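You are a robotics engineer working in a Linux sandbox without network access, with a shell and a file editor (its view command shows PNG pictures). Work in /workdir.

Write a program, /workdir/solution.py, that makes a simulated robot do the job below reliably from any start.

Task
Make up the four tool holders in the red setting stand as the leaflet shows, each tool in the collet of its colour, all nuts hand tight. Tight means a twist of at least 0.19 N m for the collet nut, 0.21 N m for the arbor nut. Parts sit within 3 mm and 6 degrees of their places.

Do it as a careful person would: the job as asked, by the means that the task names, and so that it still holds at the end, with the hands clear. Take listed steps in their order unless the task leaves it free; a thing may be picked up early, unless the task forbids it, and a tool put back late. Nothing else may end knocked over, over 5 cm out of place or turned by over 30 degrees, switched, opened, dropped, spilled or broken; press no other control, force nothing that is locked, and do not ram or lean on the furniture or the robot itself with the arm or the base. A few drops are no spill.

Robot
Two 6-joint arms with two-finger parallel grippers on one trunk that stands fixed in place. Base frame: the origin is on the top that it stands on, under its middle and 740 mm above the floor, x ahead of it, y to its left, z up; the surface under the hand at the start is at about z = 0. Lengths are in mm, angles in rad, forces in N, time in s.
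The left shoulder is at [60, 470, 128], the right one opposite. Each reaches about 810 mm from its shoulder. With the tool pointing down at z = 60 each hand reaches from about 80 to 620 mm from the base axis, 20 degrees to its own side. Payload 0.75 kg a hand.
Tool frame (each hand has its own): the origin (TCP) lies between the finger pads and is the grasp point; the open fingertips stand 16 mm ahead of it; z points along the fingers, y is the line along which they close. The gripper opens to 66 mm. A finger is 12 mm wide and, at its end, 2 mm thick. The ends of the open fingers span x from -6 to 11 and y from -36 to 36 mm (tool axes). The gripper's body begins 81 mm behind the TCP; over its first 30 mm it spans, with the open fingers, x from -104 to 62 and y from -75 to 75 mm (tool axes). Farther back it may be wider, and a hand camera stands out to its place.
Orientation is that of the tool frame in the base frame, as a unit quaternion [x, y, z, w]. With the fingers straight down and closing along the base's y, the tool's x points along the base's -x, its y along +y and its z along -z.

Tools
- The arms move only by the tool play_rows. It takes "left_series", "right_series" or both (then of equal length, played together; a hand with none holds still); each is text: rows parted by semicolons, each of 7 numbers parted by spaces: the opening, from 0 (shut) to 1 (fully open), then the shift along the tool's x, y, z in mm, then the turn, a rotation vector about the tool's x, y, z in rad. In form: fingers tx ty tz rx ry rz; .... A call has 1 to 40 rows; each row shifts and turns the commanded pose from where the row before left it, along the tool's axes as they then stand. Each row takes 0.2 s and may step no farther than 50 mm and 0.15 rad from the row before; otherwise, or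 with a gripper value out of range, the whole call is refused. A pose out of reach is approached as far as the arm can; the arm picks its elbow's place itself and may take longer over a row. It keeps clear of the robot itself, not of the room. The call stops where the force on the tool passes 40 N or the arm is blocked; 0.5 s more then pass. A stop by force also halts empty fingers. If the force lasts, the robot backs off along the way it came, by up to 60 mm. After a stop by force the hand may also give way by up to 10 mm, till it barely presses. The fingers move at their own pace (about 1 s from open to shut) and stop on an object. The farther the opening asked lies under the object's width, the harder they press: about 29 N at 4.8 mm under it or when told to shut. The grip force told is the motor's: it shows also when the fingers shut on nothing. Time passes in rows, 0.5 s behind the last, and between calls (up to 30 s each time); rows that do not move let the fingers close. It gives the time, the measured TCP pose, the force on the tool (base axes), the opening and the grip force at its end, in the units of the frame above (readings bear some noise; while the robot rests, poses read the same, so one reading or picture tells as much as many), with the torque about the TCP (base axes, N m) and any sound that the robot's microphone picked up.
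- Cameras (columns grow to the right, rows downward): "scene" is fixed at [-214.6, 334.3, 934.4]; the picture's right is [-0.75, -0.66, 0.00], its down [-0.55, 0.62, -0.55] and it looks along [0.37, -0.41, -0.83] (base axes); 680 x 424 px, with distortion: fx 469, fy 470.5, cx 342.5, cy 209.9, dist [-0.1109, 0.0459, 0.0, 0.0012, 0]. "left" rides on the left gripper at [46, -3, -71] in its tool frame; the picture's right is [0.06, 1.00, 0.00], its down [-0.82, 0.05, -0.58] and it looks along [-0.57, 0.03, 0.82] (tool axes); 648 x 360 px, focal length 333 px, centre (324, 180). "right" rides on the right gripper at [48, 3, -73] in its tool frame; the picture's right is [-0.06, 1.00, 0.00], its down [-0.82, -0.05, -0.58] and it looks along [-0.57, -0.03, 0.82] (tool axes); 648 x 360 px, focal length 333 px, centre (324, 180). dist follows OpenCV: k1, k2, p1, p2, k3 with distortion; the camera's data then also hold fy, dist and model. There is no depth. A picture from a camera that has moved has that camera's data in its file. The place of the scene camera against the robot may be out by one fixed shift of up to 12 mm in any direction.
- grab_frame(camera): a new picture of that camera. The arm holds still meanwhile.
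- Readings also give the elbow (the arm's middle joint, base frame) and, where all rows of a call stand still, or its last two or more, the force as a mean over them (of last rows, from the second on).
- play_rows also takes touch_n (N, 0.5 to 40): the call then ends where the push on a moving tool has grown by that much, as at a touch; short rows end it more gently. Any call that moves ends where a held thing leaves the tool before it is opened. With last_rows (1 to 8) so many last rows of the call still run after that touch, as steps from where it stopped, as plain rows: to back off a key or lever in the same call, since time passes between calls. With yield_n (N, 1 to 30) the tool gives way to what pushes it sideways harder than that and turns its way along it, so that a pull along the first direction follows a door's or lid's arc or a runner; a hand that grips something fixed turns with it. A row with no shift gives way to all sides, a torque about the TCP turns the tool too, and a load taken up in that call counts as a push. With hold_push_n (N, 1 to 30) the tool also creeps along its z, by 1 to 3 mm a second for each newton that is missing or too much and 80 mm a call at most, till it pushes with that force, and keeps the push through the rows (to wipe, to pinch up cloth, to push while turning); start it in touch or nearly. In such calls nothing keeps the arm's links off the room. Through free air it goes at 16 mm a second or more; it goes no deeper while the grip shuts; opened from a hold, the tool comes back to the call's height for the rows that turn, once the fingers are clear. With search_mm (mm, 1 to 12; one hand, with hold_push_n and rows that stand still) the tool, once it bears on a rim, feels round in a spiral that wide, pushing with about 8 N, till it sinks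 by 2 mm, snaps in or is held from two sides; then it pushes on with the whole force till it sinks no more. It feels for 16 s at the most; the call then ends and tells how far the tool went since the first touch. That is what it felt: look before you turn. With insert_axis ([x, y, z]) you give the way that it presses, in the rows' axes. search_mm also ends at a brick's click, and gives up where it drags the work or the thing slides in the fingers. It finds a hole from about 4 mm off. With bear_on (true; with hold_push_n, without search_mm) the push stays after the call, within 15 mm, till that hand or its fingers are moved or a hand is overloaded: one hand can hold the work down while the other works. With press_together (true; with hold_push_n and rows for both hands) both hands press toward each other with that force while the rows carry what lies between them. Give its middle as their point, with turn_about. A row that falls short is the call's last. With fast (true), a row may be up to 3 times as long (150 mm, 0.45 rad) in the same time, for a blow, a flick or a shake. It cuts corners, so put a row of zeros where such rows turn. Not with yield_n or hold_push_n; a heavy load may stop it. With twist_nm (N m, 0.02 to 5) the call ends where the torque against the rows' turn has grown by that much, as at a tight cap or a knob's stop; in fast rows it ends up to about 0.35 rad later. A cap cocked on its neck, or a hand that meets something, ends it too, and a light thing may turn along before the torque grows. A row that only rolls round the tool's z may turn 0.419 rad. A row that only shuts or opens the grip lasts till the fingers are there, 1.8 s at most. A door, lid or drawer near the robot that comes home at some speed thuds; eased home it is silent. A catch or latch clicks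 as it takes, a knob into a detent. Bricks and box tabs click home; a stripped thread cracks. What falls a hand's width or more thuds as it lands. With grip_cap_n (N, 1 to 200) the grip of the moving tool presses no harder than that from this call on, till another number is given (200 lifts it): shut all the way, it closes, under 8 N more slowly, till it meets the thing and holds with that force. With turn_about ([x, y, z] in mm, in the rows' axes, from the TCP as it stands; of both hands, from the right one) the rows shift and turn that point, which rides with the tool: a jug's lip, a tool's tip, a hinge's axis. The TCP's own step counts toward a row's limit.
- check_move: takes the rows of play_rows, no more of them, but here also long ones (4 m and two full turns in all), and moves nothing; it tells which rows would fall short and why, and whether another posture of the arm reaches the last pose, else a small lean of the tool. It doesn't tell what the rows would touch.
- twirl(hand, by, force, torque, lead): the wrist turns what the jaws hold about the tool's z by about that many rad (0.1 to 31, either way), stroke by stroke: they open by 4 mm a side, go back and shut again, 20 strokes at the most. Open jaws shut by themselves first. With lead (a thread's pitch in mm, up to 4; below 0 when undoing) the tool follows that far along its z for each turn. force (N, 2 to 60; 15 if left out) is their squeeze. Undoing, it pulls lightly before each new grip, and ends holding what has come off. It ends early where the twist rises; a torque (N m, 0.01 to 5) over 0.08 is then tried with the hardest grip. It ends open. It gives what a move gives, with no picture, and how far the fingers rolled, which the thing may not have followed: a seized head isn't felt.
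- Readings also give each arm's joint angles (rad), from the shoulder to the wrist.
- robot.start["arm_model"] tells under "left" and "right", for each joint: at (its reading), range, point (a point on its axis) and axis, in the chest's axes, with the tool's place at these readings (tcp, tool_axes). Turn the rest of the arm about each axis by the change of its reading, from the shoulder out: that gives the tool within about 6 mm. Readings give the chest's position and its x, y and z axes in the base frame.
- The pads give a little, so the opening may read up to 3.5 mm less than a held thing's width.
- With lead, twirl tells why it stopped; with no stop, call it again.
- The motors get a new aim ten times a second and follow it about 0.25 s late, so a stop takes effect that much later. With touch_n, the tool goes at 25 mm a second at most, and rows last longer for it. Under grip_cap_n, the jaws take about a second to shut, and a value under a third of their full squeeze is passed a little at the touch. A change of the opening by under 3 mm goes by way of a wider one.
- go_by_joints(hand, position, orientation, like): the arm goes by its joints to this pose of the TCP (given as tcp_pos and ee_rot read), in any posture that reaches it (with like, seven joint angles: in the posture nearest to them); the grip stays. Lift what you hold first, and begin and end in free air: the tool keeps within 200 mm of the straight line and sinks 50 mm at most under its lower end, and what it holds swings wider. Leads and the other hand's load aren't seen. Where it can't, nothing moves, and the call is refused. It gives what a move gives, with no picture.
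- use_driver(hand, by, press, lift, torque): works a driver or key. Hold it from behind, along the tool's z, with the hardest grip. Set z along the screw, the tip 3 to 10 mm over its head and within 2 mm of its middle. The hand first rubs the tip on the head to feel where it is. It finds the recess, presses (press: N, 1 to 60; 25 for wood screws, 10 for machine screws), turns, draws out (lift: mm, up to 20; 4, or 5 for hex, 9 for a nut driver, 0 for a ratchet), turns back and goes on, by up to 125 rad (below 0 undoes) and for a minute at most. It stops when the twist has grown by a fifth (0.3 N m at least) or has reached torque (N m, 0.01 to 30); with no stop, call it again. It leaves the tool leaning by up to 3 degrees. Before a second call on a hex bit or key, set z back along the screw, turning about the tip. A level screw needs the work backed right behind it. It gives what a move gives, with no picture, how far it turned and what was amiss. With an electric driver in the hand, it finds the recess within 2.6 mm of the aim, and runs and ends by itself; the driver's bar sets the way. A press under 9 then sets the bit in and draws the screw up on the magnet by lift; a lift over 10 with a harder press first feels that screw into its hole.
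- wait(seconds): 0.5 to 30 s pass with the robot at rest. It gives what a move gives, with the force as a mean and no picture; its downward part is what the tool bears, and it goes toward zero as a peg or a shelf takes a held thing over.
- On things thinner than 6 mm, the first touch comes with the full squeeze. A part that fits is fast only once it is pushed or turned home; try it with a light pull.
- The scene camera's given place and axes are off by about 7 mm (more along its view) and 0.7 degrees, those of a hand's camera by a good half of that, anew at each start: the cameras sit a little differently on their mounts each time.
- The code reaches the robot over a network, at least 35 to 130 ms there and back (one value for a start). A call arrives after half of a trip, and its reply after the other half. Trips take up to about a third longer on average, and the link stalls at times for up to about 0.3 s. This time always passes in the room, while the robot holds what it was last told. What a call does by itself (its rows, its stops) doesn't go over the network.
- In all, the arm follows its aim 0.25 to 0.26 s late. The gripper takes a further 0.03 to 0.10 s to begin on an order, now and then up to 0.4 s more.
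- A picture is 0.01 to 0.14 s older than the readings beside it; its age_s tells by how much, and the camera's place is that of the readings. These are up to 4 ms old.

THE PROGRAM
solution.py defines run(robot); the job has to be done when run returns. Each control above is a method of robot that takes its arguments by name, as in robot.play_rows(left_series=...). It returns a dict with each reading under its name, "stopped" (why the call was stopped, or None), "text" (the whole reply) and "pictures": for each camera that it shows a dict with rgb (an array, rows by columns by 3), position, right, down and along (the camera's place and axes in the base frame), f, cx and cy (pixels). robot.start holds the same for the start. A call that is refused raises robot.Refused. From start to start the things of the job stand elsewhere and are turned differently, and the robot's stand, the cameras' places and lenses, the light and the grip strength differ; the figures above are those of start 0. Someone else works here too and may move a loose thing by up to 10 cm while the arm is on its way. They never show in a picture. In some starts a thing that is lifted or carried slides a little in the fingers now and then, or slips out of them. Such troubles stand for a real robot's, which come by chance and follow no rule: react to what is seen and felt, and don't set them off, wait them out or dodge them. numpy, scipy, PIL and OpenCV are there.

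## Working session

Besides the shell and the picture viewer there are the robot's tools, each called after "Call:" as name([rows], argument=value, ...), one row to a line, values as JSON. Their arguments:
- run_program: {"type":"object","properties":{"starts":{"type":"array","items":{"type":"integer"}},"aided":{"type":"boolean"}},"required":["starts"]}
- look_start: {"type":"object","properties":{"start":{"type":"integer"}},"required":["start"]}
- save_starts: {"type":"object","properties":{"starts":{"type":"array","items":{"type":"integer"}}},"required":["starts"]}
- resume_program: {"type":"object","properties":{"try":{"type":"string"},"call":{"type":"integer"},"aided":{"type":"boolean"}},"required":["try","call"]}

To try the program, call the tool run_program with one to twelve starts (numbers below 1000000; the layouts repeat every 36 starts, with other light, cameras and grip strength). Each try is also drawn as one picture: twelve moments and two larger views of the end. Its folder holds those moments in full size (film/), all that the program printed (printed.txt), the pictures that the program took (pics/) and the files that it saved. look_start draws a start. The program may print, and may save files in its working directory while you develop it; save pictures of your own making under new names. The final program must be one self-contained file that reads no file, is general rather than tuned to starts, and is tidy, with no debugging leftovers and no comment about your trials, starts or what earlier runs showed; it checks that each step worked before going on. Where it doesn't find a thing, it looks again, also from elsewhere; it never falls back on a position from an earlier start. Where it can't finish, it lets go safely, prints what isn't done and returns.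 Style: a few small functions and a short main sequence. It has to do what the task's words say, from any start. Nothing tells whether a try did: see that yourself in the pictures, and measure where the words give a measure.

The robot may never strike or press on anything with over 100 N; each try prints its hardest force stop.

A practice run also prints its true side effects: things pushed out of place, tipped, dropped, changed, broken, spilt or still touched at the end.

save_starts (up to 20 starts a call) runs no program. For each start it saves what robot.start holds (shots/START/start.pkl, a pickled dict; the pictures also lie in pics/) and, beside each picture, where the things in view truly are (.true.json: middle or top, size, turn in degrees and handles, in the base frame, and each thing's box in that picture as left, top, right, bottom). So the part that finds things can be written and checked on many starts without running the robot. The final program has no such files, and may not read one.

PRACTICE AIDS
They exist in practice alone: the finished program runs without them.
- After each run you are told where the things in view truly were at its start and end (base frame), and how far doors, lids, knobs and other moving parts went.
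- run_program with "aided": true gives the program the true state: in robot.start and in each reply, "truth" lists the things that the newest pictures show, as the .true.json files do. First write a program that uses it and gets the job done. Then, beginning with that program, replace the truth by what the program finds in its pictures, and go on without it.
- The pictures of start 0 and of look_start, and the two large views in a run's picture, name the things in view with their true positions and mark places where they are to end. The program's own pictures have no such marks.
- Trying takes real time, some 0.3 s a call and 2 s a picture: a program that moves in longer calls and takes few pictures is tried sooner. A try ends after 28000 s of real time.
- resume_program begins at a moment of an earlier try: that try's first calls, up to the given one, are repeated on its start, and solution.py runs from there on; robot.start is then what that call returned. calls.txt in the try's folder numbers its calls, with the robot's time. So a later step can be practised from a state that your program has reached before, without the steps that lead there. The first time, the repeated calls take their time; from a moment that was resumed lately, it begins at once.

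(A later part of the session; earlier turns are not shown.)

```bash
cd /workdir && cat src/j_work.py
```

```text
# ---------------------------------------------------------------- looking closely

def measured(cell, views, thing):
    """A thing as near views show it, and the match. On a pot it may stand higher or lower than was thought."""
    stacked = any(thing in cell.column(pot.centre) for pot in cell.pots)
    doubt = doubt_of(0.03, [1.5, 1.5, 4]) if stacked else resting_doubt(thing)
    starts = [thing.at(shift(lift * UP) @ thing.pose) for lift in ((0, -4, 4, 8) if stacked else (0,))]
    seen, match = max((fitted(views, start, cell.around([thing]), doubt, NEAR_WINDOWS) for start in starts), key=lambda entry: entry[1])
    in_socket = seen.name in CUTTERS and seen.axis[Z] > 0.95
    seen.pose = shift(max(0, cell.support(seen.centre) - 0.5 - seen.underside()) * (not in_socket) * UP) @ seen.pose
    dbg("look", thing.name, "pic", [view.n for view in views], "match %.2f" % match, seen.centre - thing.centre, "at", place(seen.pose), seen.axis)
    return seen, match


def end_for_end(thing):
    """A thing turned about its mark, so that it points the other way."""
    return thing.at(thing.pose @ shift(2 * KINDS[thing.name].mark_height * UP) @ spin(X, np.pi))


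def cutter_merit(view, cutter):
    """How clearly a view shows a lying cutter's shank, band and flutes in this order, wherever along its axis."""
    side, solid, turns = unit(np.cross(cutter.axis, view.eye - cutter.mark)), cutter.solid, span(-0.9, 0.9, 0.2)[:, None]
    heights, facing = span(-15, solid.top + 15, 0.5), np.sin(turns) * side + np.cos(turns) * np.cross(side, cutter.axis)
    strip = sample(view.rgb, view.project(place(cutter.pose) + heights[:, None, None] * cutter.axis + solid.radius * facing)).astype(float)
    steps = np.interp(span(-12, 12, 0.5)[:, None] + [0, *BAND, solid.top], heights[2:-2], length(strip[4:] - strip[:-4]).mean(1))
    fluted = likeness(view.hsv(strip), solid.material[-3]).mean(1) * (np.abs(heights - 47) < 40) * np.sign(heights - 47)
    return np.log(steps + 5).sum(1).max() + 20 * fluted.mean()


def inspect(cell, arms, thing):
    """Looks at a thing from close by and notes how it stands. One that is gone is sought anew."""
    views = []
    while len(views) < 3:
        views.append(look_at(cell, arms, thing, 0.6 if thing.axis[Z] > 0.95 else 0.9, views))
        seen, match = measured(cell, views[-1:], thing)
        if match > FOUND:
            if thing.name in CUTTERS and abs(seen.axis[Z]) < 0.7:
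                dbg("merit %.2f reversed %.2f" % (cutter_merit(views[-1], seen), cutter_merit(views[-1], end_for_end(seen))))
                seen = max(seen, end_for_end(seen), key=lambda option: cutter_merit(views[-1], option))
            thing.pose = seen.pose
            trn(thing)
            return views[-1]
    trn(thing)
    cell.forget(thing, thing.centre)
    seek_missing(cell, earlier=views)
    raise Trouble("the %s was not where it had been" % thing.name)


def tell_holders_apart(cell):
    """Looks at the holders from close by: which are real, which way round they lie and which is the arbor."""
    readings = []
    for thing in cell.loose(HOLDERS):
        try:
            view = look_at(cell, cell.arms, thing, 0.9)
        except Trouble:
            continue
        cell.things.remove(thing)
        fits = {name: max((measured(cell, [view], Thing(name, KINDS[name].solid, pose)) for pose in (thing.pose, end_for_end(thing).pose)),
                          key=lambda entry: entry[1]) for name in HOLDERS}
        best, match = max(fits.values(), key=lambda entry: entry[1])
        if match > FOUND and not overlap(best, cell.things):
            cell.things.append(best)
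            readings.append((fits["arbor"][1] - fits["chuck"][1], best, fits))
    for rank, (lead, best, fits) in enumerate(sorted(readings, key=lambda entry: -entry[0])):
        cell.things.remove(best)
        name = "arbor" if rank == 0 and (lead > 0 or len(readings) == 4) else "chuck"
        cell.things.append(fits[name][0])
        dbg("holder", name, "lead %.2f" % lead, fits[name][0].centre)


def fit_load(view, arm, starts, doubt):
    """The motion of the held part, in the tool's frame, that fits a view best, and the share of its edges found."""
    fits = []
    for twist in starts:
        start = view.tool @ from_twist(twist)
        pose, _, share = fit_edges([view], [arm.held.at(start @ arm.in_hand)], [], start, doubt, NEAR_WINDOWS)
        fits.append((inverse(view.tool) @ pose, share - 0.03 * length(twist * [2, 1, 2, 0.1, 0.1, 0.1])))
    return max(fits, key=lambda entry: entry[1])


def look_at_load(arm):
    """Measures how the part sits in the hand, where it may have swung or slid. Returns the view."""
    if not arm.holds():
        raise Trouble("the %s has slipped out" % arm.held.name)
    view, name, none = arm.look(), arm.held.name, [0]
    swings = span(-0.3, 0.3, 0.1) if name in HOLDERS else (0, -0.15, 0.15) if name in COLLETS else none
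    doubt = doubt_of([0.01, 0.08 if len(swings) > 1 else 0.005, 0.01], [2, 0.5, 2])
    motion, share = fit_load(view, arm, grid(none, swings, none, none, none, none), doubt)
    if share < 0.42 and name not in CUTTERS:
        swings, slides = span(-1.2, 1.2, 0.12) if name in HOLDERS else span(-0.45, 0.45, 0.15), (-6, 0, 6)
        wider = fit_load(view, arm, grid(none, swings, none, slides, none, slides), doubt_of([0.05, 0.08, 0.05], [3, 0.5, 3]))
        dbg("wider %.2f -> %.2f" % (share, wider[1]))
        motion, share = wider if wider[1] > share + (0.05 if name in HOLDERS else 0.2) else (motion, share)
    dbg("load", name, "pic", view.n, "share %.2f gap %.1f" % (share, arm.gap), to_twist(motion) * [57, 57, 57, 1, 1, 1])
    if share > 0.25:
        arm.in_hand = motion @ arm.in_hand
    elif name in HOLDERS:
        raise Trouble("the %s does not show in the hand" % name)
    dbg("believed", arm.load.centre, "tilt %.1f" % np.degrees(np.arccos(arm.load.axis[Z])))
    trn(arm.load)
    return view


def sighted(view, where, load):
    """The pose of a place as this view has it; that takes out what is left of the arm's errors."""
    pose, _, share = fit_edges([view], where.column, [load], where.pose, doubt_of(0.002, [2, 2, 1]), (10, 6, 3, 2))
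    dbg("target share %.2f" % share, place(pose) - place(where.pose))
    return pose if share > 0.2 else where.pose


# ---------------------------------------------------------------- taking and giving

def close_to(arm):
    return lambda joints: 2 * length(joints - arm.joints)


def centred(in_hand):
    """A part's pose in the hand once the flat pads have closed on it."""
    axis = unit(in_hand[:3, Z] * [1, 0, 1])
    return shift(place(in_hand) * [1, 0, 1]) @ spin(Y, np.arctan2(axis[X], axis[Z]))


def approach(cell, thing, plan, earlier=()):
    """Brings the open fingers around a part, with a last look from above it. Returns the tool's pose there."""
    arm = plan.arm
    arm.opening = OPEN
    view = cell.look_from(arm, arm.solve(plan.hover))
    if thing.name not in CUTTERS and view.shows(view.project(thing.mark)) and measured(cell, [view], thing)[1] < ABSENT:
        inspect(cell, [arm], thing)
        raise Trouble("the %s does not show from above" % thing.name)
    seen = measured(cell, [*earlier, view], thing)[0]
    tool, thing.pose = seen.pose @ inverse(thing.pose) @ plan.tool, seen.pose
    arm.opening = plan.opening
    settle(arm, shift(min(30, thing.top() - thing.underside() + 5) * UP) @ tool, 2.0)
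    if settle(arm, tool, 1.5, step=8) > 4:
        raise Trouble("the fingers do not get around the %s" % thing.name)
    return tool


def close_on(arm, thing, grip):
    arm.grip = grip
    arm.set_opening(0)
    dbg("gripped", thing.name, arm.side, "h %.0f tilt %.0f gap %.1f" % (grip.height, np.degrees(grip.tilt), arm.gap))
    if not arm.holds():
        raise Trouble("the fingers missed the %s" % thing.name)


def pick(cell, thing, plan, view):
    arm = plan.arm
    tool = approach(cell, thing, plan, [view] if view.arm is arm else [])
    try:
        close_on(arm, thing, plan.grip)
    except Trouble:
        cell.forget(thing, thing.centre)
        raise
    cell.vain_tries.clear()
    arm.take(thing, centred(inverse(arm.tool) @ thing.pose))
    for hole in cell.column(thing.foot):
        if hole in cell.sockets and thing.name in CUTTERS:
            hole.solid, hole.pose[:2, 3] = socket(thing.solid.radius), arm.load.foot[:2]
    thing.pose = None
    glide(arm, tool @ inverse(plan.tool) @ plan.hover, 10)
    look_at_load(arm)


def shove(cell, thing):
    """Pushes a part that cannot be taken where it lies, with the shut fingers. It is then sought anew."""
    _, plan, push = min(shoves(cell, thing), key=lambda option: option[0], default=(None, None, None))
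    if plan is None:
        cell.forget(thing, thing.centre)
        raise Trouble("there is no way to take the %s" % thing.name)
    dbg("SHOVE", thing.name, plan.arm.side, "cost %.1f" % plan.cost, place(push), "tool", place(plan.tool), plan.tool[:3, Z])
    cell.move(plan.arm, plan.arm.solve(plan.hover))
    plan.arm.set_opening(0)
    cell.forget(thing, place(push) + thing.centre)
    if settle(plan.arm, plan.tool, 2.0, step=8) < 8:
        glide(plan.arm, push @ plan.tool, 5, free=False)
        glide(plan.arm, shift(-10 * unit(place(push))) @ push @ plan.tool, 5)
    lift_to(plan.arm, plan.hover[Z, 3], 10)
    trn(thing)


def giving_stance(arm, where, prefer):
    plan = stance(arm, arm.grip, where, arm.in_hand, prefer)
    if plan is None:
        raise Trouble("the %s cannot be given as it is held" % arm.held.name)
    return plan


def carry(cell, arm, where):
    """Takes the held part over a place and sights on that. Returns the stance for giving it there."""
    wound_back = arm.held.name in NUTS and where.column
    plan = giving_stance(arm, where, lambda joints: 3 * np.abs(joints[:, 5] + 2.3) if wound_back else 0.1 * np.abs(joints[:, 5]))
    for _ in range(4):
        cell.move(arm, arm.solve(plan.hover), 0.6 if arm.held.name in HOLDERS else 0.9)
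        before = arm.in_hand
        view = look_at_load(arm)
        plan = giving_stance(arm, where, close_to(arm))
        if before[:3, Z] @ arm.in_hand[:3, Z] > 0.998:
            break
    if where.column:
        plan.move_by(sighted(view, where, arm.load) @ inverse(where.pose))
    return plan


def slide_in(arm, plan, where):
    """Lowers the held part step by step. Where it is held up, it feels for its hole. Tells whether it got down."""
    def miss():
        return place(arm.load.pose) - place(plan.tool @ arm.in_hand)

    down = 8 if arm.held.name in COLLETS + CUTTERS else 4.5
    for _ in range(10):
        level = miss()[Z] - 10 if miss()[Z] > 13 else 0
        glide(arm, plan.raised(level), 5, free=False)
        dbg("slid to %.0f" % level, miss())
        if miss()[Z] > max(level + 4.5, down) and where.column:
            arm.play([arm.row()] * 3, hold_push_n=6, search_mm=4, insert_axis=(-arm.in_hand[:3, Z]).tolist())
            dbg("felt in", miss())
            level = level if miss()[Z] > down else 0
        if miss()[Z] > max(level + 4.5, down) or miss()[Z] < -8 or length(miss()[:2]) > (7 if level else 13):
            return False
        if level == 0:
            return True
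    return False


def lower_holder(arm, plan, where, foot):
    """Lowers a holder's taper into a pot. A holder that meets the rim swings in the fingers, so that is checked on the way."""
    before = arm.in_hand
    if settle(arm, plan.raised(where.mouth - 15), 2.0, foot, 6) > 6:
        return False
    look_at_load(arm)
    plan.move_by(plan.tool @ before @ inverse(plan.tool @ arm.in_hand))
    return before[:3, Z] @ arm.in_hand[:3, Z] > np.cos(0.1) and settle(arm, plan.tool, 1.5, step=8) < 5


def lower(arm, plan, where):
    """Takes the held part from above its place down into it. Tells whether it got there."""
    name, foot = arm.held.name, arm.held.at(arm.in_hand).foot
    if settle(arm, plan.raised(where.mouth + 4), 2.0 if name in HOLDERS else 0.9, foot) > 4:
        return False
    if name in HOLDERS and where.column:
        return lower_holder(arm, plan, where, foot)
    if name == "collet nut" and where.column:
        settle(arm, plan.raised(10), 0.9, foot, 10)
    return slide_in(arm, plan, where)


def let_go(arm, plan, where):
    thing = arm.held
    arm.release(plan.opening + 2 * max(0, length((place(arm.tool) - place(plan.tool))[:2]) - 3))
    arm.take(None, None)
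    dbg("let go", place(arm.tool) - place(plan.tool))
    drop = LET_GO[thing.name] - SEATED[thing.name] - KEY_HEIGHT * (thing.name in HOLDERS)
    thing.pose = shift(-drop * bool(where.column) * UP) @ where.pose


def lift_to(arm, height, step=15.0, free=True):
    """Moves the tool straight up toward a height, as far as the arm reaches."""
    poses = shift(np.linspace(0, height - arm.tool[Z, 3], 20)[:, None] * UP) @ arm.tool
    glide(arm, poses[max(np.flatnonzero(~np.isnan(arm.solve(poses)[:, 0])), default=0)], step, free)


def deliver(cell, arm, where):
    """Puts the held part in a place. A nut is screwed on there."""
    for _ in range(3):
        plan = carry(cell, arm, where)
        if lower(arm, plan, where):
            break
        dbg("not in", place(inverse(where.pose) @ arm.load.pose))
        trn(arm.load)
        lift_to(arm, plan.hover[Z, 3], 8, False)
    else:
        raise Trouble("the %s does not go in" % arm.held.name)
    dbg("put at", place(inverse(where.pose) @ arm.load.pose))
    trn(arm.load)
    if arm.held.name in NUTS and where.column:
        nut = arm.held
        nut.pose = plan.tool @ arm.in_hand
        arm.take(None, None)
        screw_on(arm, nut)
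        lift_to(arm, plan.hover[Z, 3])
    else:
        let_go(arm, plan, where)
        glide(arm, plan.raised(25))
        arm.opening = OPEN
        glide(arm, plan.hover)


# ---------------------------------------------------------------- turning

NUT_PITCH, WRIST_END = 1.5, 2.8
# Twist read at the wrist (N m), with about 0.1 of its own friction: the aim, and the least that counts as tight.
TWIST_AIM, TWIST_LEAST = 0.45, 0.33


def regrip(arm, nut, way):
    """Winds the open hand back and closes it on a nut, with the wrist's axis on the nut's."""
    grip = GRIPS[nut.name][0]
    arm.roll(-way * WRIST_END - arm.reading[5])
    heading = spin(Z, np.arctan2(arm.tool[Y, X], arm.tool[X, X]))
    if settle(arm, shift(place(nut.pose) + grip.height * UP) @ heading @ spin(X, np.pi)) > 4:
        raise Trouble("the fingers do not get around the %s" % nut.name)
    close_on(arm, nut, grip)


def stroke(arm, nut, way, twist):
    """Turns a nut on (way 1) or off (way -1) as far as the wrist goes, and lets go. Tells whether the twist stopped it."""
    if arm.opening > 0:
        regrip(arm, nut, way)
    glide(arm, shift(-(1 + 2.5 * way) * UP) @ arm.tool, free=False)
    before = arm.reading[5]
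    stopped = arm.roll(way * WRIST_END - before, 0.2, twist_nm=twist)
    nut.wound = max(nut.wound + (arm.reading[5] - before) / (2 * np.pi), 0)
    dbg("stroke, wound %.2f" % nut.wound, stopped, place(arm.tool) - place(nut.pose), "gap", arm.gap)
    nut.pose[Z, 3] = max(LET_GO[nut.name] - NUT_PITCH * nut.wound, SEATED[nut.name])
    arm.release(arm.grip.width + 14)
    dbg("  released", place(arm.tool) - place(nut.pose))
    trn(nut)
    return stopped


def tighten(arm, nut):
    """Turns a nut on in small steps, which never run back, and lets go. Tells whether it bore enough twist."""
    regrip(arm, nut, 1)
    twists = [0.0]
    while len(twists) < 16 and twists[-1] < TWIST_AIM:
        arm.roll(0.04, 0.025)
        twists.append(-arm.torque @ arm.told[:3, Z])
    dbg("tighten", np.array(twists), "gap", arm.gap)
    arm.release(arm.grip.width + 14)
    trn(nut)
    return max(twists) > TWIST_LEAST


def screw_on(arm, nut):
    for _ in range(14):
        if stroke(arm, nut, 1, 0.25) and tighten(arm, nut):
            nut.turned = True
            return
    raise Trouble("the %s does not get tight" % nut.name)


def screw_off(arm, nut):
    """Turns a nut back till it lies loose on the end of its thread."""
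    for _ in range(int(nut.wound * np.pi / WRIST_END) + 2):
        stroke(arm, nut, -1, 2.0)
    nut.wound = 0.0


def turn_onto_keys(arm, holder):
    """Turns a holder in its pot, bearing down lightly, till the pot's keys drop into its slots."""
    close_on(arm, holder, GRIPS[holder.name][0])
    roll = arm.row(np.array([0, 0, -0.14 * np.sign(arm.joints[5]), 0, 0, 0]))
    arm.play([arm.row()] * 3 + [roll] * 25, twist_nm=0.25, hold_push_n=4)
    arm.release(OPEN)
    dbg("keyed, released", place(arm.tool) - place(holder.pose))
    holder.pose, holder.turned = shift((SEATED[holder.name] - place(holder.pose)[Z]) * UP) @ holder.pose, True


def turn(cell, thing, action):
    """Brings the handier arm's fingers around an upright part, with the wrist wound up, and lets it turn the part."""
    where = Place(cell, thing, thing.pose, 45)
    plans = [stance(arm, GRIPS[thing.name][0], where, prefer=lambda joints: 20 * (np.abs(joints[:, 5]) < 0.9)) for arm in cell.arms]
    if not any(plans):
        raise Trouble("no arm can turn the %s" % thing.name)
    plan = min(filter(None, plans), key=lambda plan: plan.cost + effort(plan.arm, plan.arm.solve(plan.hover)))
    approach(cell, thing, plan)
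    action(plan.arm, thing)
    lift_to(plan.arm, plan.hover[Z, 3])


# ---------------------------------------------------------------- the job

def rise(arm, height):
    try:
        glide(arm, arm.tool_at(raised(arm, arm.joints, height)), 10, free=False)
    except Trouble:
        arm.play([arm.row(np.r_[0, 0, 0, 10 * arm.tool[Z, :3]])] * 3)
        arm.forget_command()


def set_down(cell, arm):
    """Puts the held part wherever it can wait."""
    places = [Place(cell, arm.held, pose, 45) for pose in resting_poses(cell, arm.held)]
    options = [(plan.cost, where) for where in places if (plan := stance(arm, arm.grip, where, arm.in_hand))]
    if not options:
        raise Trouble("there is no place for the %s" % arm.held.name)
    deliver(cell, arm, min(options, key=lambda option: option[0])[1])


def lay_down(cell, arm):
    """Lowers the held part onto a free spot of the table, however it hangs in the fingers."""
    spots = np.array(table_spots(cell, arm.held, 6)).reshape(-1, 1, 1, 3)
    tools = (shift(spots + 150 * UP) @ spin(Z, circle(12))[:, None] @ spin(Y, np.pi + np.array([0, -0.6, -1.1]))).reshape(-1, 4, 4)
    joints = arm.solve(tools, 0.1)
    cost = 5 * np.maximum((tools @ arm.in_hand)[:, Z, Z] * (arm.held.name in HOLDERS + CUTTERS), 0) + effort(arm, joints) / 3
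    cost += 0 * arm.solve(shift(-130 * UP) @ tools)[:, 0] + 10 * (arm_clearance(arm, cell.heights(), np.nan_to_num(joints), OPEN) < 25)
    if np.isfinite(cost).any():
        cell.move(arm, joints[np.nanargmin(cost)], 0.6)
    descend(arm)


def recover(cell, arm):
    """Frees a hand after a mishap and lifts it clear."""
    arm.play([arm.row()] * 2)
    for way_down in (set_down, lay_down):
        if arm.held is not None and arm.holds():
            try:
                rise(arm, 50)
                way_down(cell, arm)
            except Trouble as trouble:
                dbg("TROUBLE in recover", trouble)
                print("Putting down:", trouble)
    if arm.held is not None:
        cell.forget(arm.held, arm.load.centre)
    arm.release(max(arm.opening, arm.gap + 12))
    arm.take(None, None)
    rise(arm, 50)


def best_move(cell, name, pot):
    """The loose part of a kind that gets to a pot most easily, with the plan for its next move."""
    plans = [(plan_move(cell, thing, pot), thing) for thing in cell.loose([name])]
    return min(plans, key=lambda entry: entry[0][0], default=((np.inf, None, None), None))


def move_on(cell, name, pot):
    """Moves a part into its pot, or to a place from which it can get there."""
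    seek_missing(cell, name)
    (_, take, _), thing = best_move(cell, name, pot)
    if thing is None:
        raise Trouble("the %s is not to be found" % name)
    view = inspect(cell, cell.arms if take is None else [take.arm], thing)
    cost, take, where = plan_move(cell, thing, pot)
    cell.vain_tries.append(thing.centre)
    if take is None or cell.tries_at(thing) % 4 == 0 and not cell.column(thing.foot, [thing]):
        return shove(cell, thing)
    dbg("PLAN", name, "cost %.1f take %.1f" % (cost, take.cost), "from", thing.centre, "to", place(where.pose), where.pose[:3, Z])
    if thing.wound:
        return turn(cell, thing, screw_off)
    thing.turned = False
    pick(cell, thing, take, view)
    deliver(cell, take.arm, where)


def seated(cell, thing, pot):
    """Turns a part home where that is needed, and checks by a look that it sits in its place."""
    if thing.name in HOLDERS + NUTS and not thing.turned:
        turn(cell, thing, turn_onto_keys if thing.name in HOLDERS else screw_on)
    inspect(cell, cell.arms, thing)
    seat = pot.pose @ shift(SEATED[thing.name] * UP)
    dbg("SEAT", thing.name, place(thing.pose) - place(seat), "tilt %.1f" % np.degrees(np.arccos(thing.axis[Z])))
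    jammed = thing.name in NUTS and NUT_PITCH * thing.wound < LET_GO[thing.name] - SEATED[thing.name] - 3.5
    if length(place(thing.pose) - place(seat)) < 4 and thing.axis[Z] > np.cos(0.1) and not jammed:
        thing.pose, thing.fitted = seat, True
    return thing.fitted


def free_hands(cell):
    for arm in cell.arms:
        if not cell.parked(arm) or arm.held is not None:
            recover(cell, arm)


def persist(cell, tries, step, *arguments):
    """Repeats a step till it reports success. After a mishap the hands are freed first."""
    for _ in range(tries):
        try:
            if step(cell, *arguments):
                return True
        except Trouble as trouble:
            dbg("TROUBLE", trouble)
            print("Starting over:", trouble)
            free_hands(cell)
    return False


def prepare(cell):
    """Calibrates the arms and finds the fixtures and the parts."""
    cell.things = []
    views = [view for arm in cell.arms for view in calibrate(cell, arm)]
    survey(cell, views)
    checkpoint(cell, "survey")
    tell_holders_apart(cell)
    seek_missing(cell, earlier=views)
    return True


def advance(cell, name, pot):
    """Takes a part of a kind one move nearer to its place on a pot. Tells whether one sits there now."""
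    if any(seated(cell, thing, pot) for thing in cell.column(pot.centre) if thing.name == name):
        return True
    move_on(cell, name, pot)
    return False


def hardship(cell, name, number):
    """How awkward it is to take the next part for a pot; below some level all are alike."""
    take = best_move(cell, name, cell.pots[number])[0][1]
    return np.inf if take is None else max(take.cost, 8)


def assemble(cell, to_do):
    """Fits the parts in the leaflet's order, as far as it can. Of the holders, those that lie free go first."""
    while to_do:
        holders = [job for job in to_do if job[0] in HOLDERS]
        name, number = min(holders, key=lambda job: hardship(cell, *job)) if len(holders) > 1 else to_do[0]
        if not persist(cell, 25, advance, name, cell.pots[number]):
            return
        to_do.remove((name, number))
        dbg("DONE", name, number)


def withdraw(cell):
    for arm in cell.arms:
        cell.park(arm)
    return True


# Each part with the number of its pot, T4 being the first.
LEAFLET = [("arbor", 3), ("chuck", 2), ("chuck", 1), ("chuck", 0),
           ("yellow collet", 0), ("blue collet", 1), ("green collet", 2),
           ("drill", 0), ("reamer", 1), ("end mill", 2),
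           ("collet nut", 0), ("collet nut", 1), ("collet nut", 2),
           ("spacer", 3), ("brush", 3), ("washer", 3), ("arbor nut", 3)]


def run(robot):
    cell, to_do = Cell(robot), list(LEAFLET)
    if persist(cell, 3, prepare):
        assemble(cell, to_do)
    persist(cell, 3, withdraw)
    if to_do:
        print("Not done:", ", ".join(f"{name} at T{number + 4}" for name, number in to_do))
    else:
        print("All four holders are made up.")
```

```bash
cd /workdir && cat src/i_plan.py src/h_parts.py
```

```text
# ---------------------------------------------------------------- planning a move

class Grip:
    """A way to hold a part: at a height of its axis, with the tool tilted from that axis and drawn back by some depth."""

    def __init__(self, height, width, tilt, depth, cost):
        self.height, self.width, self.tilt, self.cost = height, width, tilt, cost
        self.in_hand = shift([1.2, 0, depth]) @ spin(Y, np.pi + tilt) @ shift(-height * UP)


def grips(height, width, tilts, depths=(0,), cost=0.0):
    """Grips with the tool tilted either way; those with the camera beneath the hand see less and cost more."""
    return [Grip(height, width, np.radians(side * tilt), depth, cost + min(tilt, 90) / 30 + depth / 4 + 3 * (30 < side * tilt < 90))
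            for tilt in tilts for side in ((1, -1) if tilt else (1,)) for depth in depths]


SLIGHT, STEEP, ACROSS = (0, 12, 24), (40, 50, 60, 70, 80, 90), (60, 75, 90, 105, 120, 135)
SLANT, OVER = (35, 45, 55), (125, 135, 145)   # these set a fallen part upright, a quarter turn at a time
HOLDER_GRIPS = (grips(10, 45, STEEP, (0, 8)) + grips(10, 45, (105, 120, 135), (0, 8))
                + grips(-16, 28, ACROSS, (0, 8), 4) + grips(-34, 23, ACROSS, (0, 8), 8))
COLLET_GRIPS = (grips(31, 25, SLIGHT + (36, 48)) + grips(26, 25, (45, 60, 75, 90), (8,), 2)
                + grips(26, 25, (35, 45), (11,), 3) + grips(16, 23, (105,) + OVER, (11,), 4))


def cutter_grips(height, width):
    """Grips on a standing cutter, and those with the very fingertips for one that lies."""
    return (grips(height, width, SLIGHT + (36, 48, 60)) + grips(62, width, (75, 90), (17.5 - width / 2,))
            + grips(62, width, (60, 105), (20 - width / 2,), 2))


GRIPS = {
    "chuck": grips(44, 32, SLIGHT) + HOLDER_GRIPS + grips(36, 32, ACROSS, (0, 8), 4),
    "arbor": grips(31.5, 35, SLIGHT, (11,), -2.5) + HOLDER_GRIPS + grips(48, 16, ACROSS, (0, 8), 8),
    **dict.fromkeys(COLLETS, COLLET_GRIPS),
    "drill": cutter_grips(74, 8), "reamer": cutter_grips(76, 10), "end mill": cutter_grips(68, 12),
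    "collet nut": grips(20, 42, SLIGHT) + grips(14, 42, SLANT, (8,), 4) + grips(8, 42, OVER, (8,), 4),
    "spacer": grips(19, 30, SLIGHT) + grips(11, 30, SLANT, (10,), 4),
    "brush": grips(19, 55, SLIGHT) + grips(10, 55, SLANT, (11,), 4),
    "washer": grips(18.5, 36, SLIGHT) + grips(7.5, 36, SLANT, (14,), 4),
    "arbor nut": grips(20, 30, SLIGHT) + grips(10, 30, SLANT, (11,), 4),
}


class Place:
    """A pose at which a part is taken or let go, with what it goes into or onto there and the room around."""

    def __init__(self, cell, thing, pose, least_rise):
        there = thing.at(pose)
        self.pose, self.name, self.foot = pose, thing.name, there.foot
        self.column = cell.column(place(pose), [thing]) if pose[Z, Z] > 0.95 else []
        self.mouth = max([other.top() - there.underside() for other in self.column], default=0.0)
        self.rise = max(least_rise, self.mouth + 12 + KEY_HEIGHT * (thing.name in HOLDERS))
        self.heights = cell.heights([thing, *self.column], floor=1 + cell.support(there.centre))


class Stance:
    """How an arm stands to take or give a part: the tool there and above, the opening, and a cost for the risk."""

    def __init__(self, arm, grip, tool, hover, opening, cost):
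        self.arm, self.grip, self.tool, self.hover, self.opening, self.cost = arm, grip, tool, hover, opening, cost

    def move_by(self, motion):
        self.tool, self.hover = motion @ self.tool, motion @ self.hover

    def raised(self, height):
        """The tool on its way down from above, when it is still so high."""
        share = min(1.0, height / (self.hover[Z, 3] - self.tool[Z, 3]))
        return self.tool @ from_twist(share * to_twist(inverse(self.tool) @ self.hover))


def hovers(arm, tools, where, margin):
    """Tool poses above the given ones and their joints. Where the arm's reach ends, they lean a little about the part's foot."""
    poses = shift(where.rise * UP) @ tools
    joints = arm.solve(poses, margin)
    across = np.cross(unit((where.foot - place(arm.base)) * [1, 1, 0]), UP)
    for lean in (0.1, 0.2) if where.name not in CUTTERS else ():
        short = np.isnan(joints[:, 0])
        poses[short] = from_twist(np.r_[lean * across, where.foot + where.rise * UP]) @ shift(-where.foot) @ tools[short]
        joints[short] = arm.solve(poses[short], margin)
    return poses, joints


def awkwardness(arm, joints):
    """A cost for postures near earlier mishaps or near the arm's own foot."""
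    joints = np.nan_to_num(joints)
    return arm.shunned(joints) + np.interp(foot_gap(arm, joints), [-6, 2, 8, 20], [99, 8, 2, 0])


def body_risk(arm, heights, joints):
    return np.interp(heights.clearance(body_points(arm, joints)), [0, 2.5, 5, 10, 15, 25], [99, 9, 4, 1.5, 0.5, 0])


def finger_risk(heights, tools, opening):
    return np.interp(heights.clearance(carried(tools, finger_points(opening))), [-2.5, 0, 2.5, 5, 10], [99, 7, 3, 1, 0])


def stance(arm, grip, where, in_hand=None, prefer=lambda joints: 0.1 * np.abs(joints[:, 5])):
    """The best way round a part's axis to hold it at a place, or None."""
    tools = where.pose @ spin(Z, circle(48)) @ inverse(grip.in_hand if in_hand is None else in_hand)
    margin = 0.1 if in_hand is None else 0.03
    joints = arm.solve(tools, margin)
    reached = ~np.isnan(joints[:, 0]) & (np.abs(tools[:, Z, Y]) < 0.45) & (tools[:, Z, Z] < 0.1)
    if not reached.any():
        return None
    tools, joints = tools[reached], joints[reached]
    above, above_joints = hovers(arm, tools, where, 0.7 * margin)
    cost = grip.cost + 6 * np.abs(tools[:, Z, Y]) + 0.3 * np.abs(joints[:, 3]) + prefer(joints) + 10 * length(above[:, :3, Z] - tools[:, :3, Z])
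    cost += WEIGHTS.get(where.name, 0.5) * np.maximum(length((place(tools) - place(arm.base))[:, :2]) - 540, 0) / 90
    cost += awkwardness(arm, joints) + awkwardness(arm, above_joints) + body_risk(arm, where.heights, joints)
    cost += np.where(np.abs(above_joints - joints).max(1) < 0.8, 0, 99)
    openings = np.minimum(grip.width + np.array([16, 7]), OPEN)
    costs = cost + [finger_risk(where.heights, tools, opening) for opening in openings] + [[0], [1.5]]
    wide, best = np.unravel_index(costs.argmin(), costs.shape)
    return Stance(arm, grip, tools[best], above[best], openings[wide], costs.min()) if costs.min() < 99 else None


def stances(where, ways):
    """The stances at a place for ways of holding, these being pairs of arm and grip."""
    return {way: found for way in ways if (found := stance(*way, where))}


def cheapest(first, second):
    """The cost and the way of holding that serve two places best."""
    return min([(first[way].cost + second[way].cost, way) for way in first if way in second], key=lambda entry: entry[0], default=(np.inf, None))


def table_spots(cell, thing, count):
    """Roomy spots on the table that lie well apart, those between the arms first."""
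    spots = grid(span(120, 420, 10), span(-560, 560, 10), [0])
    heights = cell.heights([thing])
    room = cv2.distanceTransform((heights.layers[..., 0] < 1).astype(np.uint8), cv2.DIST_L2, 3)[heights.cells(spots)] * heights.CELL
    needed = 70 if thing.name in HOLDERS + CUTTERS else thing.solid.radius + 22
    farthest = np.max([length(spots - place(arm.base)) for arm in cell.arms], axis=0)
    worth, chosen = np.where(room > 0.7 * needed, 6 * np.minimum(room, needed + 10) - farthest, -np.inf), []
    while len(chosen) < count and np.isfinite(worth.max()):
        chosen.append(spots[worth.argmax()])
        worth[length(spots - chosen[-1]) < needed] = -np.inf
    return chosen


def resting_poses(cell, thing):
    """Poses in which a part can wait for another grip or for the other arm."""
    spots = table_spots(cell, thing, 5)
    if thing.name in CUTTERS:
        holes = [other for other in cell.things if other.fitted and other.name in COLLETS] + cell.sockets
        poses = [hole.pose for hole in holes
                 if hole.solid.start[0, 0] > thing.solid.radius and not any(part.name in CUTTERS for part in cell.column(hole.centre))]
    elif thing.name in HOLDERS:
        poses = [pot.pose @ shift(LET_GO[thing.name] * UP) for pot in cell.pots if cell.column(pot.centre) == [pot]]
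    else:
        poses = list(map(shift, spots))
    if thing.name in HOLDERS or thing.pose is not None and thing.axis[Z] < 0.7:
        for spot in spots[:4]:
            poses += list(shift(spot + thing.solid.radius * UP) @ spin(Z, circle(8)) @ spin(Y, np.pi / 2) @ shift(-thing.solid.middle * UP))
    return poses


def plan_move(cell, thing, pot):
    """The next move of a part toward its pot: the cost of the whole way, the stance to take it, and where it goes."""
    ways = ways_to_hold(cell, thing)
    goal = Place(cell, thing, pot.pose @ shift(LET_GO[thing.name] * UP), 25)
    takes = stances(Place(cell, thing, thing.pose, 55), ways)
    gives = stances(goal, [way for way in ways if fit_for_pot(thing, way[1])])
    cost, way = cheapest(takes, gives)
    best = cost, takes.get(way), goal
    if cost > 12 and takes:
        likely = [way for found in (takes, gives) for arm in cell.arms
                  for way in sorted([way for way in found if way[0] is arm], key=lambda way: found[way].cost)[:6]]
        for pose in resting_poses(cell, thing):
            rest = Place(cell, thing, pose, 45)
            if rest.column or rest.heights.clearance(thing.at(pose).skin()[None] + 2 * UP)[0] >= 10:
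                there = stances(rest, dict.fromkeys(likely))
                cost, way = cheapest(takes, {way: there[way] for way in there if fit_for_pot(thing, way[1]) or not rest.column})
                cost += 3 + min(cheapest(there, gives)[0], 60 - 20 * pose[Z, Z])
                best = min(best, (cost, takes.get(way), rest), key=lambda plan: plan[0])
    return best


def pushing_tools(thing, way, support):
    """Poses of the shut hand, leaning in many ways, with the fingertips just behind a thing."""
    skin = thing.skin() - thing.centre
    behind = (skin @ way)[np.abs(skin @ np.cross(UP, way)) < 8].min()
    back, bearing, lean, roll = grid([6, 12, 20], circle(8), [0.1, 0.4, 0.7, 1.0], circle(8)).T
    tips = thing.centre + (behind - back)[:, None] * way + (support - thing.centre[Z]) / 2 * UP
    return shift(tips) @ spin(Z, bearing) @ spin(Y, np.pi - lean) @ spin(Z, roll) @ shift(-16 * UP)


def shoves(cell, thing):
    """Yields ways to push a part to where it is easier to take: the cost, the stance behind it, and the push."""
    support, distance, offset = cell.support(thing.centre), 40 + thing.solid.bound / 1.5, thing.centre[:2] - TABLE_MIDDLE
    before, after = (cell.heights(without, floor=support + 1) for without in ([], [thing]))
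    fixtures = cell.heights(cell.loose(KINDS), floor=support + 1)
    for way in spin(Z, circle(16))[:, :3, X]:
        steps = shift(span(15, distance, 10)[:, None] * way + 3 * UP)
        outward = np.any(np.abs(offset + distance * way[:2]) > np.maximum(TABLE_REACH - [50, 90], np.abs(offset) + 1))
        if outward or fixtures.clearance(carried(steps, thing.skin()[::10])).min() < 0:
            continue
        tools, push = pushing_tools(thing, way, support), shift(distance * way)
        for arm in cell.arms:
            start, end, above = (arm.solve(motion @ tools, 0.05) for motion in (np.eye(4), push, shift(55 * UP)))
            reached = (np.abs(np.c_[end - start, above - start]) < 0.8).all(1)
            if reached.any():
                poses, start, end, above = tools[reached], start[reached], end[reached], above[reached]
                cost = sum(awkwardness(arm, joints) + body_risk(arm, before, joints) for joints in (start, end, above))
                cost += finger_risk(before, poses, 0) + finger_risk(after, push @ poses, 0) + 3 * poses[:, Z, Z] + 0.3 * np.abs(start[:, 3])
                if cost.min() < 99:
                    takes = stances(Place(cell, thing, push @ thing.pose, 55), ways_to_hold(cell, thing))
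                    then = min([take.cost for take in takes.values()], default=60 - length(place(push @ thing.pose) - place(arm.base)) / 10)
                    tool = poses[cost.argmin()]
                    yield cost.min() + then - 4 * abs(way @ thing.axis), Stance(arm, None, tool, shift(55 * UP) @ tool, 0.0, cost.min()), push


def ways_to_hold(cell, thing):
    return [(arm, grip) for arm in cell.arms for grip in GRIPS[thing.name]]


def fit_for_pot(thing, grip):
    """Whether a grip leaves free the end of the part that goes in first."""
    return grip.height > 0 and (grip.tilt == 0 or thing.name not in NUTS)


# ---------------------------------------------------------------- finding the parts

# Slopes at which short parts, cutters and holders are sought: as laid out, as fallen, and in any way.
LAID_OUT = [90], [90], [0]
FALLEN = [90, 0, -90], [90, 0, 14, -14], [0, 14, -14]
ANY_WAY = span(-90, 90, 30), span(-30, 90, 10), span(-90, 90, 15)
# Pixels within which edges are sought, step by step.
FAR_WINDOWS, NEAR_WINDOWS, FINE_WINDOWS = (5, 3.5, 2.5, 2), (10, 7, 5, 3, 2), (4, 3, 2, 2)
# Matches below which a part counts as absent, above which it counts as found, and above which there is no doubt.
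ABSENT, FOUND, CERTAIN = 0.07, 0.2, 0.35


def rough_match(view, image, kind, points, axes):
    """How well a view's image of grain and mark fits parts with their marks at the points and with these axes."""
    toward = unit(view.eye - points)
    aspect = np.round(np.arccos(np.clip((toward * axes).sum(1), -1, 1)) / np.pi * (len(kind.signs) - 1)).astype(int)
    side = unit(np.cross(axes, toward))
    frames = (np.stack([np.cross(side, axes), side, axes], 1) @ view.pose[:3, :3]).astype(np.float32)
    origins = ((points - view.eye) @ view.pose[:3, :3])[:, None].astype(np.float32)
    seen = np.concatenate([kind.edge_points[aspect], kind.face_points[aspect]], 1) @ frames + origins
    flat = seen[..., :2] / np.maximum(seen[..., 2:], 5)
    values = sample(image, flat * view.arm.lens.focal + view.arm.lens.centre.astype(np.float32))
    tangents = kind.tangents[aspect] @ frames
    count = tangents.shape[1]
    u, v = np.moveaxis(tangents[..., :2] - flat[:, :count] * tangents[..., 2:], -1, 0)
    edges = (((v * v - u * u) * values[:, :count, 0] - 2 * u * v * values[:, :count, 1]) / (u * u + v * v + 0.01)).mean(1)
    return edges + 0.4 * (values[:, count:, 2] * kind.signs[aspect]).sum(1)


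def attitudes(kind, slopes):
    """Ways in which a part may rest: the axes for each slope (degrees), with the height of the mark over the support."""
    slopes = slopes[2 if kind.name in HOLDERS else 1 if kind.name in CUTTERS else 0]
    for slope in np.radians([slope for slope in slopes if slope >= 0 or kind.name not in EITHER_WAY_UP]):
        headings = circle(int(44.5 * np.cos(slope)) + 1)
        axes = np.c_[np.cos(slope) * np.cos(headings), np.cos(slope) * np.sin(headings), np.sin(slope) + 0 * headings]
        yield axes, np.max((kind.solid.start - [0, kind.mark_height]) @ [np.cos(slope), -np.sin(slope)])


def view_worth(view, heights, points):
    """How good a view is for each point: near, from above and unhidden."""
    offset = view.eye - points
    worth = np.minimum(offset[:, Z] / length(offset), 0.85) ** 2 / np.maximum(length(offset), 150) * (offset[:, Z] > 0.4 * length(offset))
    worth *= view.shows(view.project(points[:, None] + 14 * grid([-1, 1], [-1, 1], [0]))).all(1)
    worth[worth > 0] *= ~heights.hides(view.eye, points[worth > 0] + 12 * UP)
    return worth


def likely_points(cell, views, marks, height, spreading, near):
    """Points at a height over the table or the board near which the views show a mark; near a point also over the stand."""
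    points = []
    for support in (0, BOARD_TOP) if near is None else (0, POT.bottom, BOARD_TOP, POT.top):
        mark, weight = consensus(views, marks, height + support)
        likely = cv2.dilate(mark * (weight > 0.01), np.ones((2 * int(spreading / PLAN_CELL) + 1,) * 2)) > 0.3
        likely[1::2], likely[:, 1::2] = False, False
        level = plan_points(likely, height + support)
        points.append(level[cell.on_board(level) == (support > 0)] if near is None else level[length((level - near)[:, :2]) < 50])
    return np.vstack(points)


def scored(views, images, kind, heights, points, axes):
    """For each point of a kind's mark a row: how well the best of the axes fits, the point and that axis."""
    points = points[(heights.top(points) < points[:, Z]) & (np.abs(points[:, :2] - TABLE_MIDDLE) < TABLE_REACH).all(1)]
    worth = np.array([view_worth(view, heights, points) for view in views])
    worth *= worth >= np.sort(worth, axis=0)[-min(4, len(views))]
    scores = np.zeros((len(points), len(axes)))
    for view, image, own in zip(views, images, worth / (worth.sum(0) + 1e-3)):
        shown = np.flatnonzero(own)
        for part in np.array_split(shown, len(shown) * len(axes) // 4000 + 1) if len(shown) else []:
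            score = rough_match(view, image, kind, np.repeat(points[part], len(axes), 0), np.tile(axes, (len(part), 1)))
            scores[part] += own[part, None] * score.reshape(len(part), -1)
    return np.c_[scores.max(1), points, axes[scores.argmax(1)]]


def guesses(cell, views, kind, heights, slopes, near):
    """Yields poses that may be those of a kind's parts, the likeliest first."""
    images, options = [np.dstack([view.grain, view.softened(view.mask(kind.mark))]) for view in views], []
    for axes, height in attitudes(kind, slopes):
        spreading = 0.7 * kind.solid.radius * (abs(axes[0, Z]) > 0.6)
        points = likely_points(cell, views, [image[..., 2] for image in images], height, spreading, near)
        options.append(scored(views, images, kind, heights, points, axes))
    for berth in cell.berths(kind.name):
        points = berth + grid(span(-6, 6, 2), span(-6, 6, 2), [kind.mark_height])
        options.append(scored(views, images, kind, heights, points, UP[None]))
    options = np.vstack(options)
    while np.any(options[:, 0] > 0.1):
        _, point, axis = np.split(options[options[:, 0].argmax()], [1, 4])
        yield pointing(point, axis) @ shift(-kind.mark_height * UP)
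        options = options[(length(options[:, 1:4] - point) > 15) | (options[:, 4:] @ axis < 0.9)]


def colour_fit(views, thing, others):
    """How well the views show the thing's materials where they should be (0 to 1)."""
    fits, materials = [np.zeros(0)], [np.zeros(0)]
    for view in views:
        pixels = view.project(thing.skin()[::len(thing.solid.skin) // 700 + 1])
        pixels = pixels[view.shows(pixels)]
        _, which, _, material = first_hits([thing] + others, view.eye, view.rays(pixels))
        telling = (which == 0) & (material > NAMES.index("steel"))
        if telling.any():
            fits.append(likeness(view.hsv(sample(view.rgb, pixels[telling][None]))[0], material[telling]))
            materials.append(material[telling])
    fits, materials = np.concatenate(fits), np.concatenate(materials)
    share = 85 if thing.name in CUTTERS else 45
    return min([np.percentile(fits[materials == material], share) for material in np.unique(materials)], default=0.5)


def alignment(view, pixels, across):
    """How well the view's grain runs along edges that are expected at some pixels (up to 1)."""
    (u, v), grain = unit(across).T, sample(view.grain, pixels)
    return (u * u - v * v) * grain[..., 0] + 2 * u * v * grain[..., 1]


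def nudged(views, thing, others):
    """A lying thing, shifted and turned a little so that its outline, not the gleams on it, will be fitted."""
    steps = grid(span(-9, 9, 1.5), span(-9, 9, 1.5), [0], span(-0.125, 0.125, 0.025))
    motions = shift(thing.centre + steps[:, :3]) @ spin(Z, steps[:, 3]) @ shift(-thing.centre)
    votes = [np.zeros((len(motions), 1))]
    for view in views:
        points, across, _ = (found[::2] for found in visible_edges(view, [thing], others))
        votes += [alignment(view, view.project(carried(motions, points)), across)] if len(points) else []
    return thing.at(motions[np.argmax(np.hstack(votes).mean(1) - 0.003 * length(steps * [1, 1, 1, 50]))] @ thing.pose)


def moved_onto(views, thing, others, doubt, windows):
    middle = shift(thing.solid.middle * UP)
    return thing.at(fit_edges(views, [thing], others, thing.pose @ middle, doubt, windows)[0] @ inverse(middle))


def evidence(view, thing, others):
    """How well a view shows a thing's edges (0 to 1). Unless it is slim, each direction counts, so one long edge will not do."""
    points, across, materials = visible_edges(view, [thing], others)
    if len(points) < 10:
        return 0.01
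    pixels, along = view.project(points), view.project(thing.centre + thing.axis) - view.project(thing.centre)
    off, sure = find_edges(view, pixels, across, materials, 2)
    votes = (sure * (np.abs(off) < 1.2) + alignment(view, pixels[None], across)[0]) / 2
    if thing.name in CUTTERS:
        return max(0.01, 0.7 * votes.mean())
    direction = np.round((np.arctan2(*across.T) - np.arctan2(*along)) / (np.pi / 4)).astype(int) % 4
    counts = np.bincount(direction, minlength=4)
    return gmean(np.maximum(np.bincount(direction, votes, 4) / (counts + 2), 0) + 0.01, weights=np.clip(counts, [15, 0, 15, 0], 15))


def fitted(views, thing, others, doubt, windows):
    """The thing moved onto its edges, and how well it then matches the views (0 to 1). These may disagree a little."""
    if abs(thing.axis[Z]) < 0.95:
        thing, windows = nudged(views, thing, others), FINE_WINDOWS
    thing = moved_onto(views, thing, others, doubt, windows)
    each = [evidence(view, moved_onto([view], thing, others, doubt_of(0.03, 1.5), (4, 2)) if len(views) > 1 else thing, others) for view in views]
    return thing, gmean(each or [0.01]) * min(1.0, colour_fit(views, thing, others) / 0.7)


def resting_doubt(thing):
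    """How far off a first guess at a resting thing may be."""
    if abs(thing.axis[Z]) > 0.995:
        return doubt_of(0.05 if thing.name in CUTTERS else 0.01, [4, 4, 1])
    return doubt_of([0.1, 0.1, 0.01], [3, 4, 4])


def best_views(views, heights, thing, count=3):
    worth = np.array([view_worth(view, heights, thing.centre[None])[0] for view in views])
    return [views[k] for k in np.argsort(-worth)[:count] if worth[k] > 0]


def candidates(cell, views, kind, slopes, near=None):
    """What may be parts of a kind in the views, apart from the known things: pairs of thing and match."""
    heights, taken, found = cell.heights(), cell.around(), []
    for pose in guesses(cell, views, kind, heights, slopes, near):
        thing = Thing(kind.name, kind.solid, pose)
        if not overlap(thing, taken):
            found.append(fitted(best_views(views, heights, thing), thing, taken, resting_doubt(thing), FAR_WINDOWS))
            taken += [found[-1][0]] if found[-1][1] > CERTAIN and near is None else []
        if len(found) > (9 if kind.name in HOLDERS or near is not None else kind.count + 2):
            break
    return sorted(found, key=lambda entry: -entry[1])


def recognise(cell, views, names, slopes, near=None):
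    """Adds the missing parts of these kinds that the views show to the known things."""
    found = [entry for name in names if cell.missing(name) for entry in candidates(cell, views, KINDS[name], slopes, near)]
    for thing, match in sorted(found, key=lambda entry: -entry[1]):
        if match > FOUND + 0.03 * min(cell.tries_at(thing), 3) and cell.missing(thing.name) and not overlap(thing, cell.around()):
            cell.things.append(thing)
            dbg("found", thing.name, "%.2f" % match, thing.centre, thing.axis)


def survey(cell, views):
    """Looks over the table and notes the fixtures and the parts on it."""
    heights = cell.heights()
    worth = (heights.top(TABLE_POINTS) < TABLE_POINTS[:, Z]).astype(float)
    for view in views:
        view.update()
        worth[well_seen(view.arm, (view.reading + view.arm.offsets)[None], TABLE_POINTS)[0] & ~heights.hides(view.eye, TABLE_POINTS)] *= 0.15
    for arm in cell.arms[::-1]:
        views += sweep(cell, arm, TABLE_POINTS, worth, 14)
    note_fixtures(cell, views)
    recognise(cell, views, KINDS, LAID_OUT)


def note_fixtures(cell, views):
    leaflet, cell.board, rack = find_leaflet(views), find_board(views), find_rack(views)
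    if leaflet is None or cell.board is None:
        raise Trouble("the leaflet or the board is not to be seen")
    cell.slabs = [leaflet, slab(cell.board, -BOARD_SIZE / 2, BOARD_SIZE / 2, BOARD_TOP), slab(cell.stand, (-54, -180), (39, 180), POT.bottom)]
    cell.sockets = [Thing("socket", socket(6), cell.board @ shift(point)) for point in TOOL_HOLES]
    if rack is not None:
        cell.slabs.append(slab(rack, (-81, -81), (81, 81), RACK_POT.bottom))
        cell.rack_pots = [Thing("rack", RACK_POT, rack @ shift(point * RACK_PITCH)) for point in grid([-0.5, 0.5], [-0.5, 0.5], [0])]
    cell.surveyed = True


def forget_gone(cell, views):
    """Forgets the loose parts that near views should show but do not. Cutters show too faintly for that."""
    for thing in cell.loose(set(KINDS) - set(CUTTERS)):
        near = [view for view in views if length(view.eye - thing.centre) < 330]
        near = best_views(near, cell.heights([thing]), thing) if near else []
        if near and fitted(near, thing, cell.around([thing]), resting_doubt(thing), NEAR_WINDOWS)[1] < ABSENT:
            dbg("gone", thing.name, thing.centre)
            cell.forget(thing, thing.centre)


def follow_up(cell, views, name, least, tried):
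    """Takes a closer look at what resembles a missing part in the views, unless it was tried before."""
    forget_gone(cell, views[-3:])
    for thing, match in candidates(cell, views, KINDS[name], FALLEN)[:4]:
        if cell.missing(name) and match >= least and all(length((thing.mark - point)[:2]) > 30 for point in tried):
            dbg("follow up", name, "%.2f" % match, thing.mark)
            tried.append(thing.mark)
            with suppress(Trouble):
                close = [look_at(cell, cell.arms, thing, 0.8)]
                close.append(look_at(cell, cell.arms, thing, 1.0, close))
                forget_gone(cell, close)
                recognise(cell, close, HOLDERS if name in HOLDERS else [name], ANY_WAY, thing.mark)


def search(cell, name, earlier):
    """Seeks the missing parts of a kind: by earlier views, around the place where one was last, then all over the table."""
    tried, last = [], cell.last_seen.get(name, place(cell.stand if name in HOLDERS + COLLETS else cell.board))
    if earlier:
        follow_up(cell, earlier, name, ABSENT, tried)
    for radius in (130, 280, 1500):
        points, views = TABLE_POINTS[length((TABLE_POINTS - last)[:, :2]) < radius], []
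        worth = (cell.heights().top(points) < points[:, Z] + 30).astype(float)
        for arm in sorted(cell.arms, key=lambda arm: length(place(arm.base) - last)):
            for view in sweep(cell, arm, points, worth, 0.08 * len(points) ** 0.7, 400) if cell.missing(name) else ():
                views.append(view)
                follow_up(cell, [view], name, 2 * ABSENT, tried)
                if not cell.missing(name):
                    return
        if views and cell.missing(name):
            follow_up(cell, views, name, ABSENT / 2, tried)


def seek_missing(cell, needed=None, earlier=()):
    """Searches once for each kind of part that is missing, and up to three times for the one that is needed now."""
    for name in list(KINDS) * 2:
        while cell.missing(name) and cell.searches[name] < (3 if name == needed and not cell.loose([name]) else 1):
            cell.searches[name] += 1
            dbg("SEARCH", name)
            search(cell, name, earlier)
```

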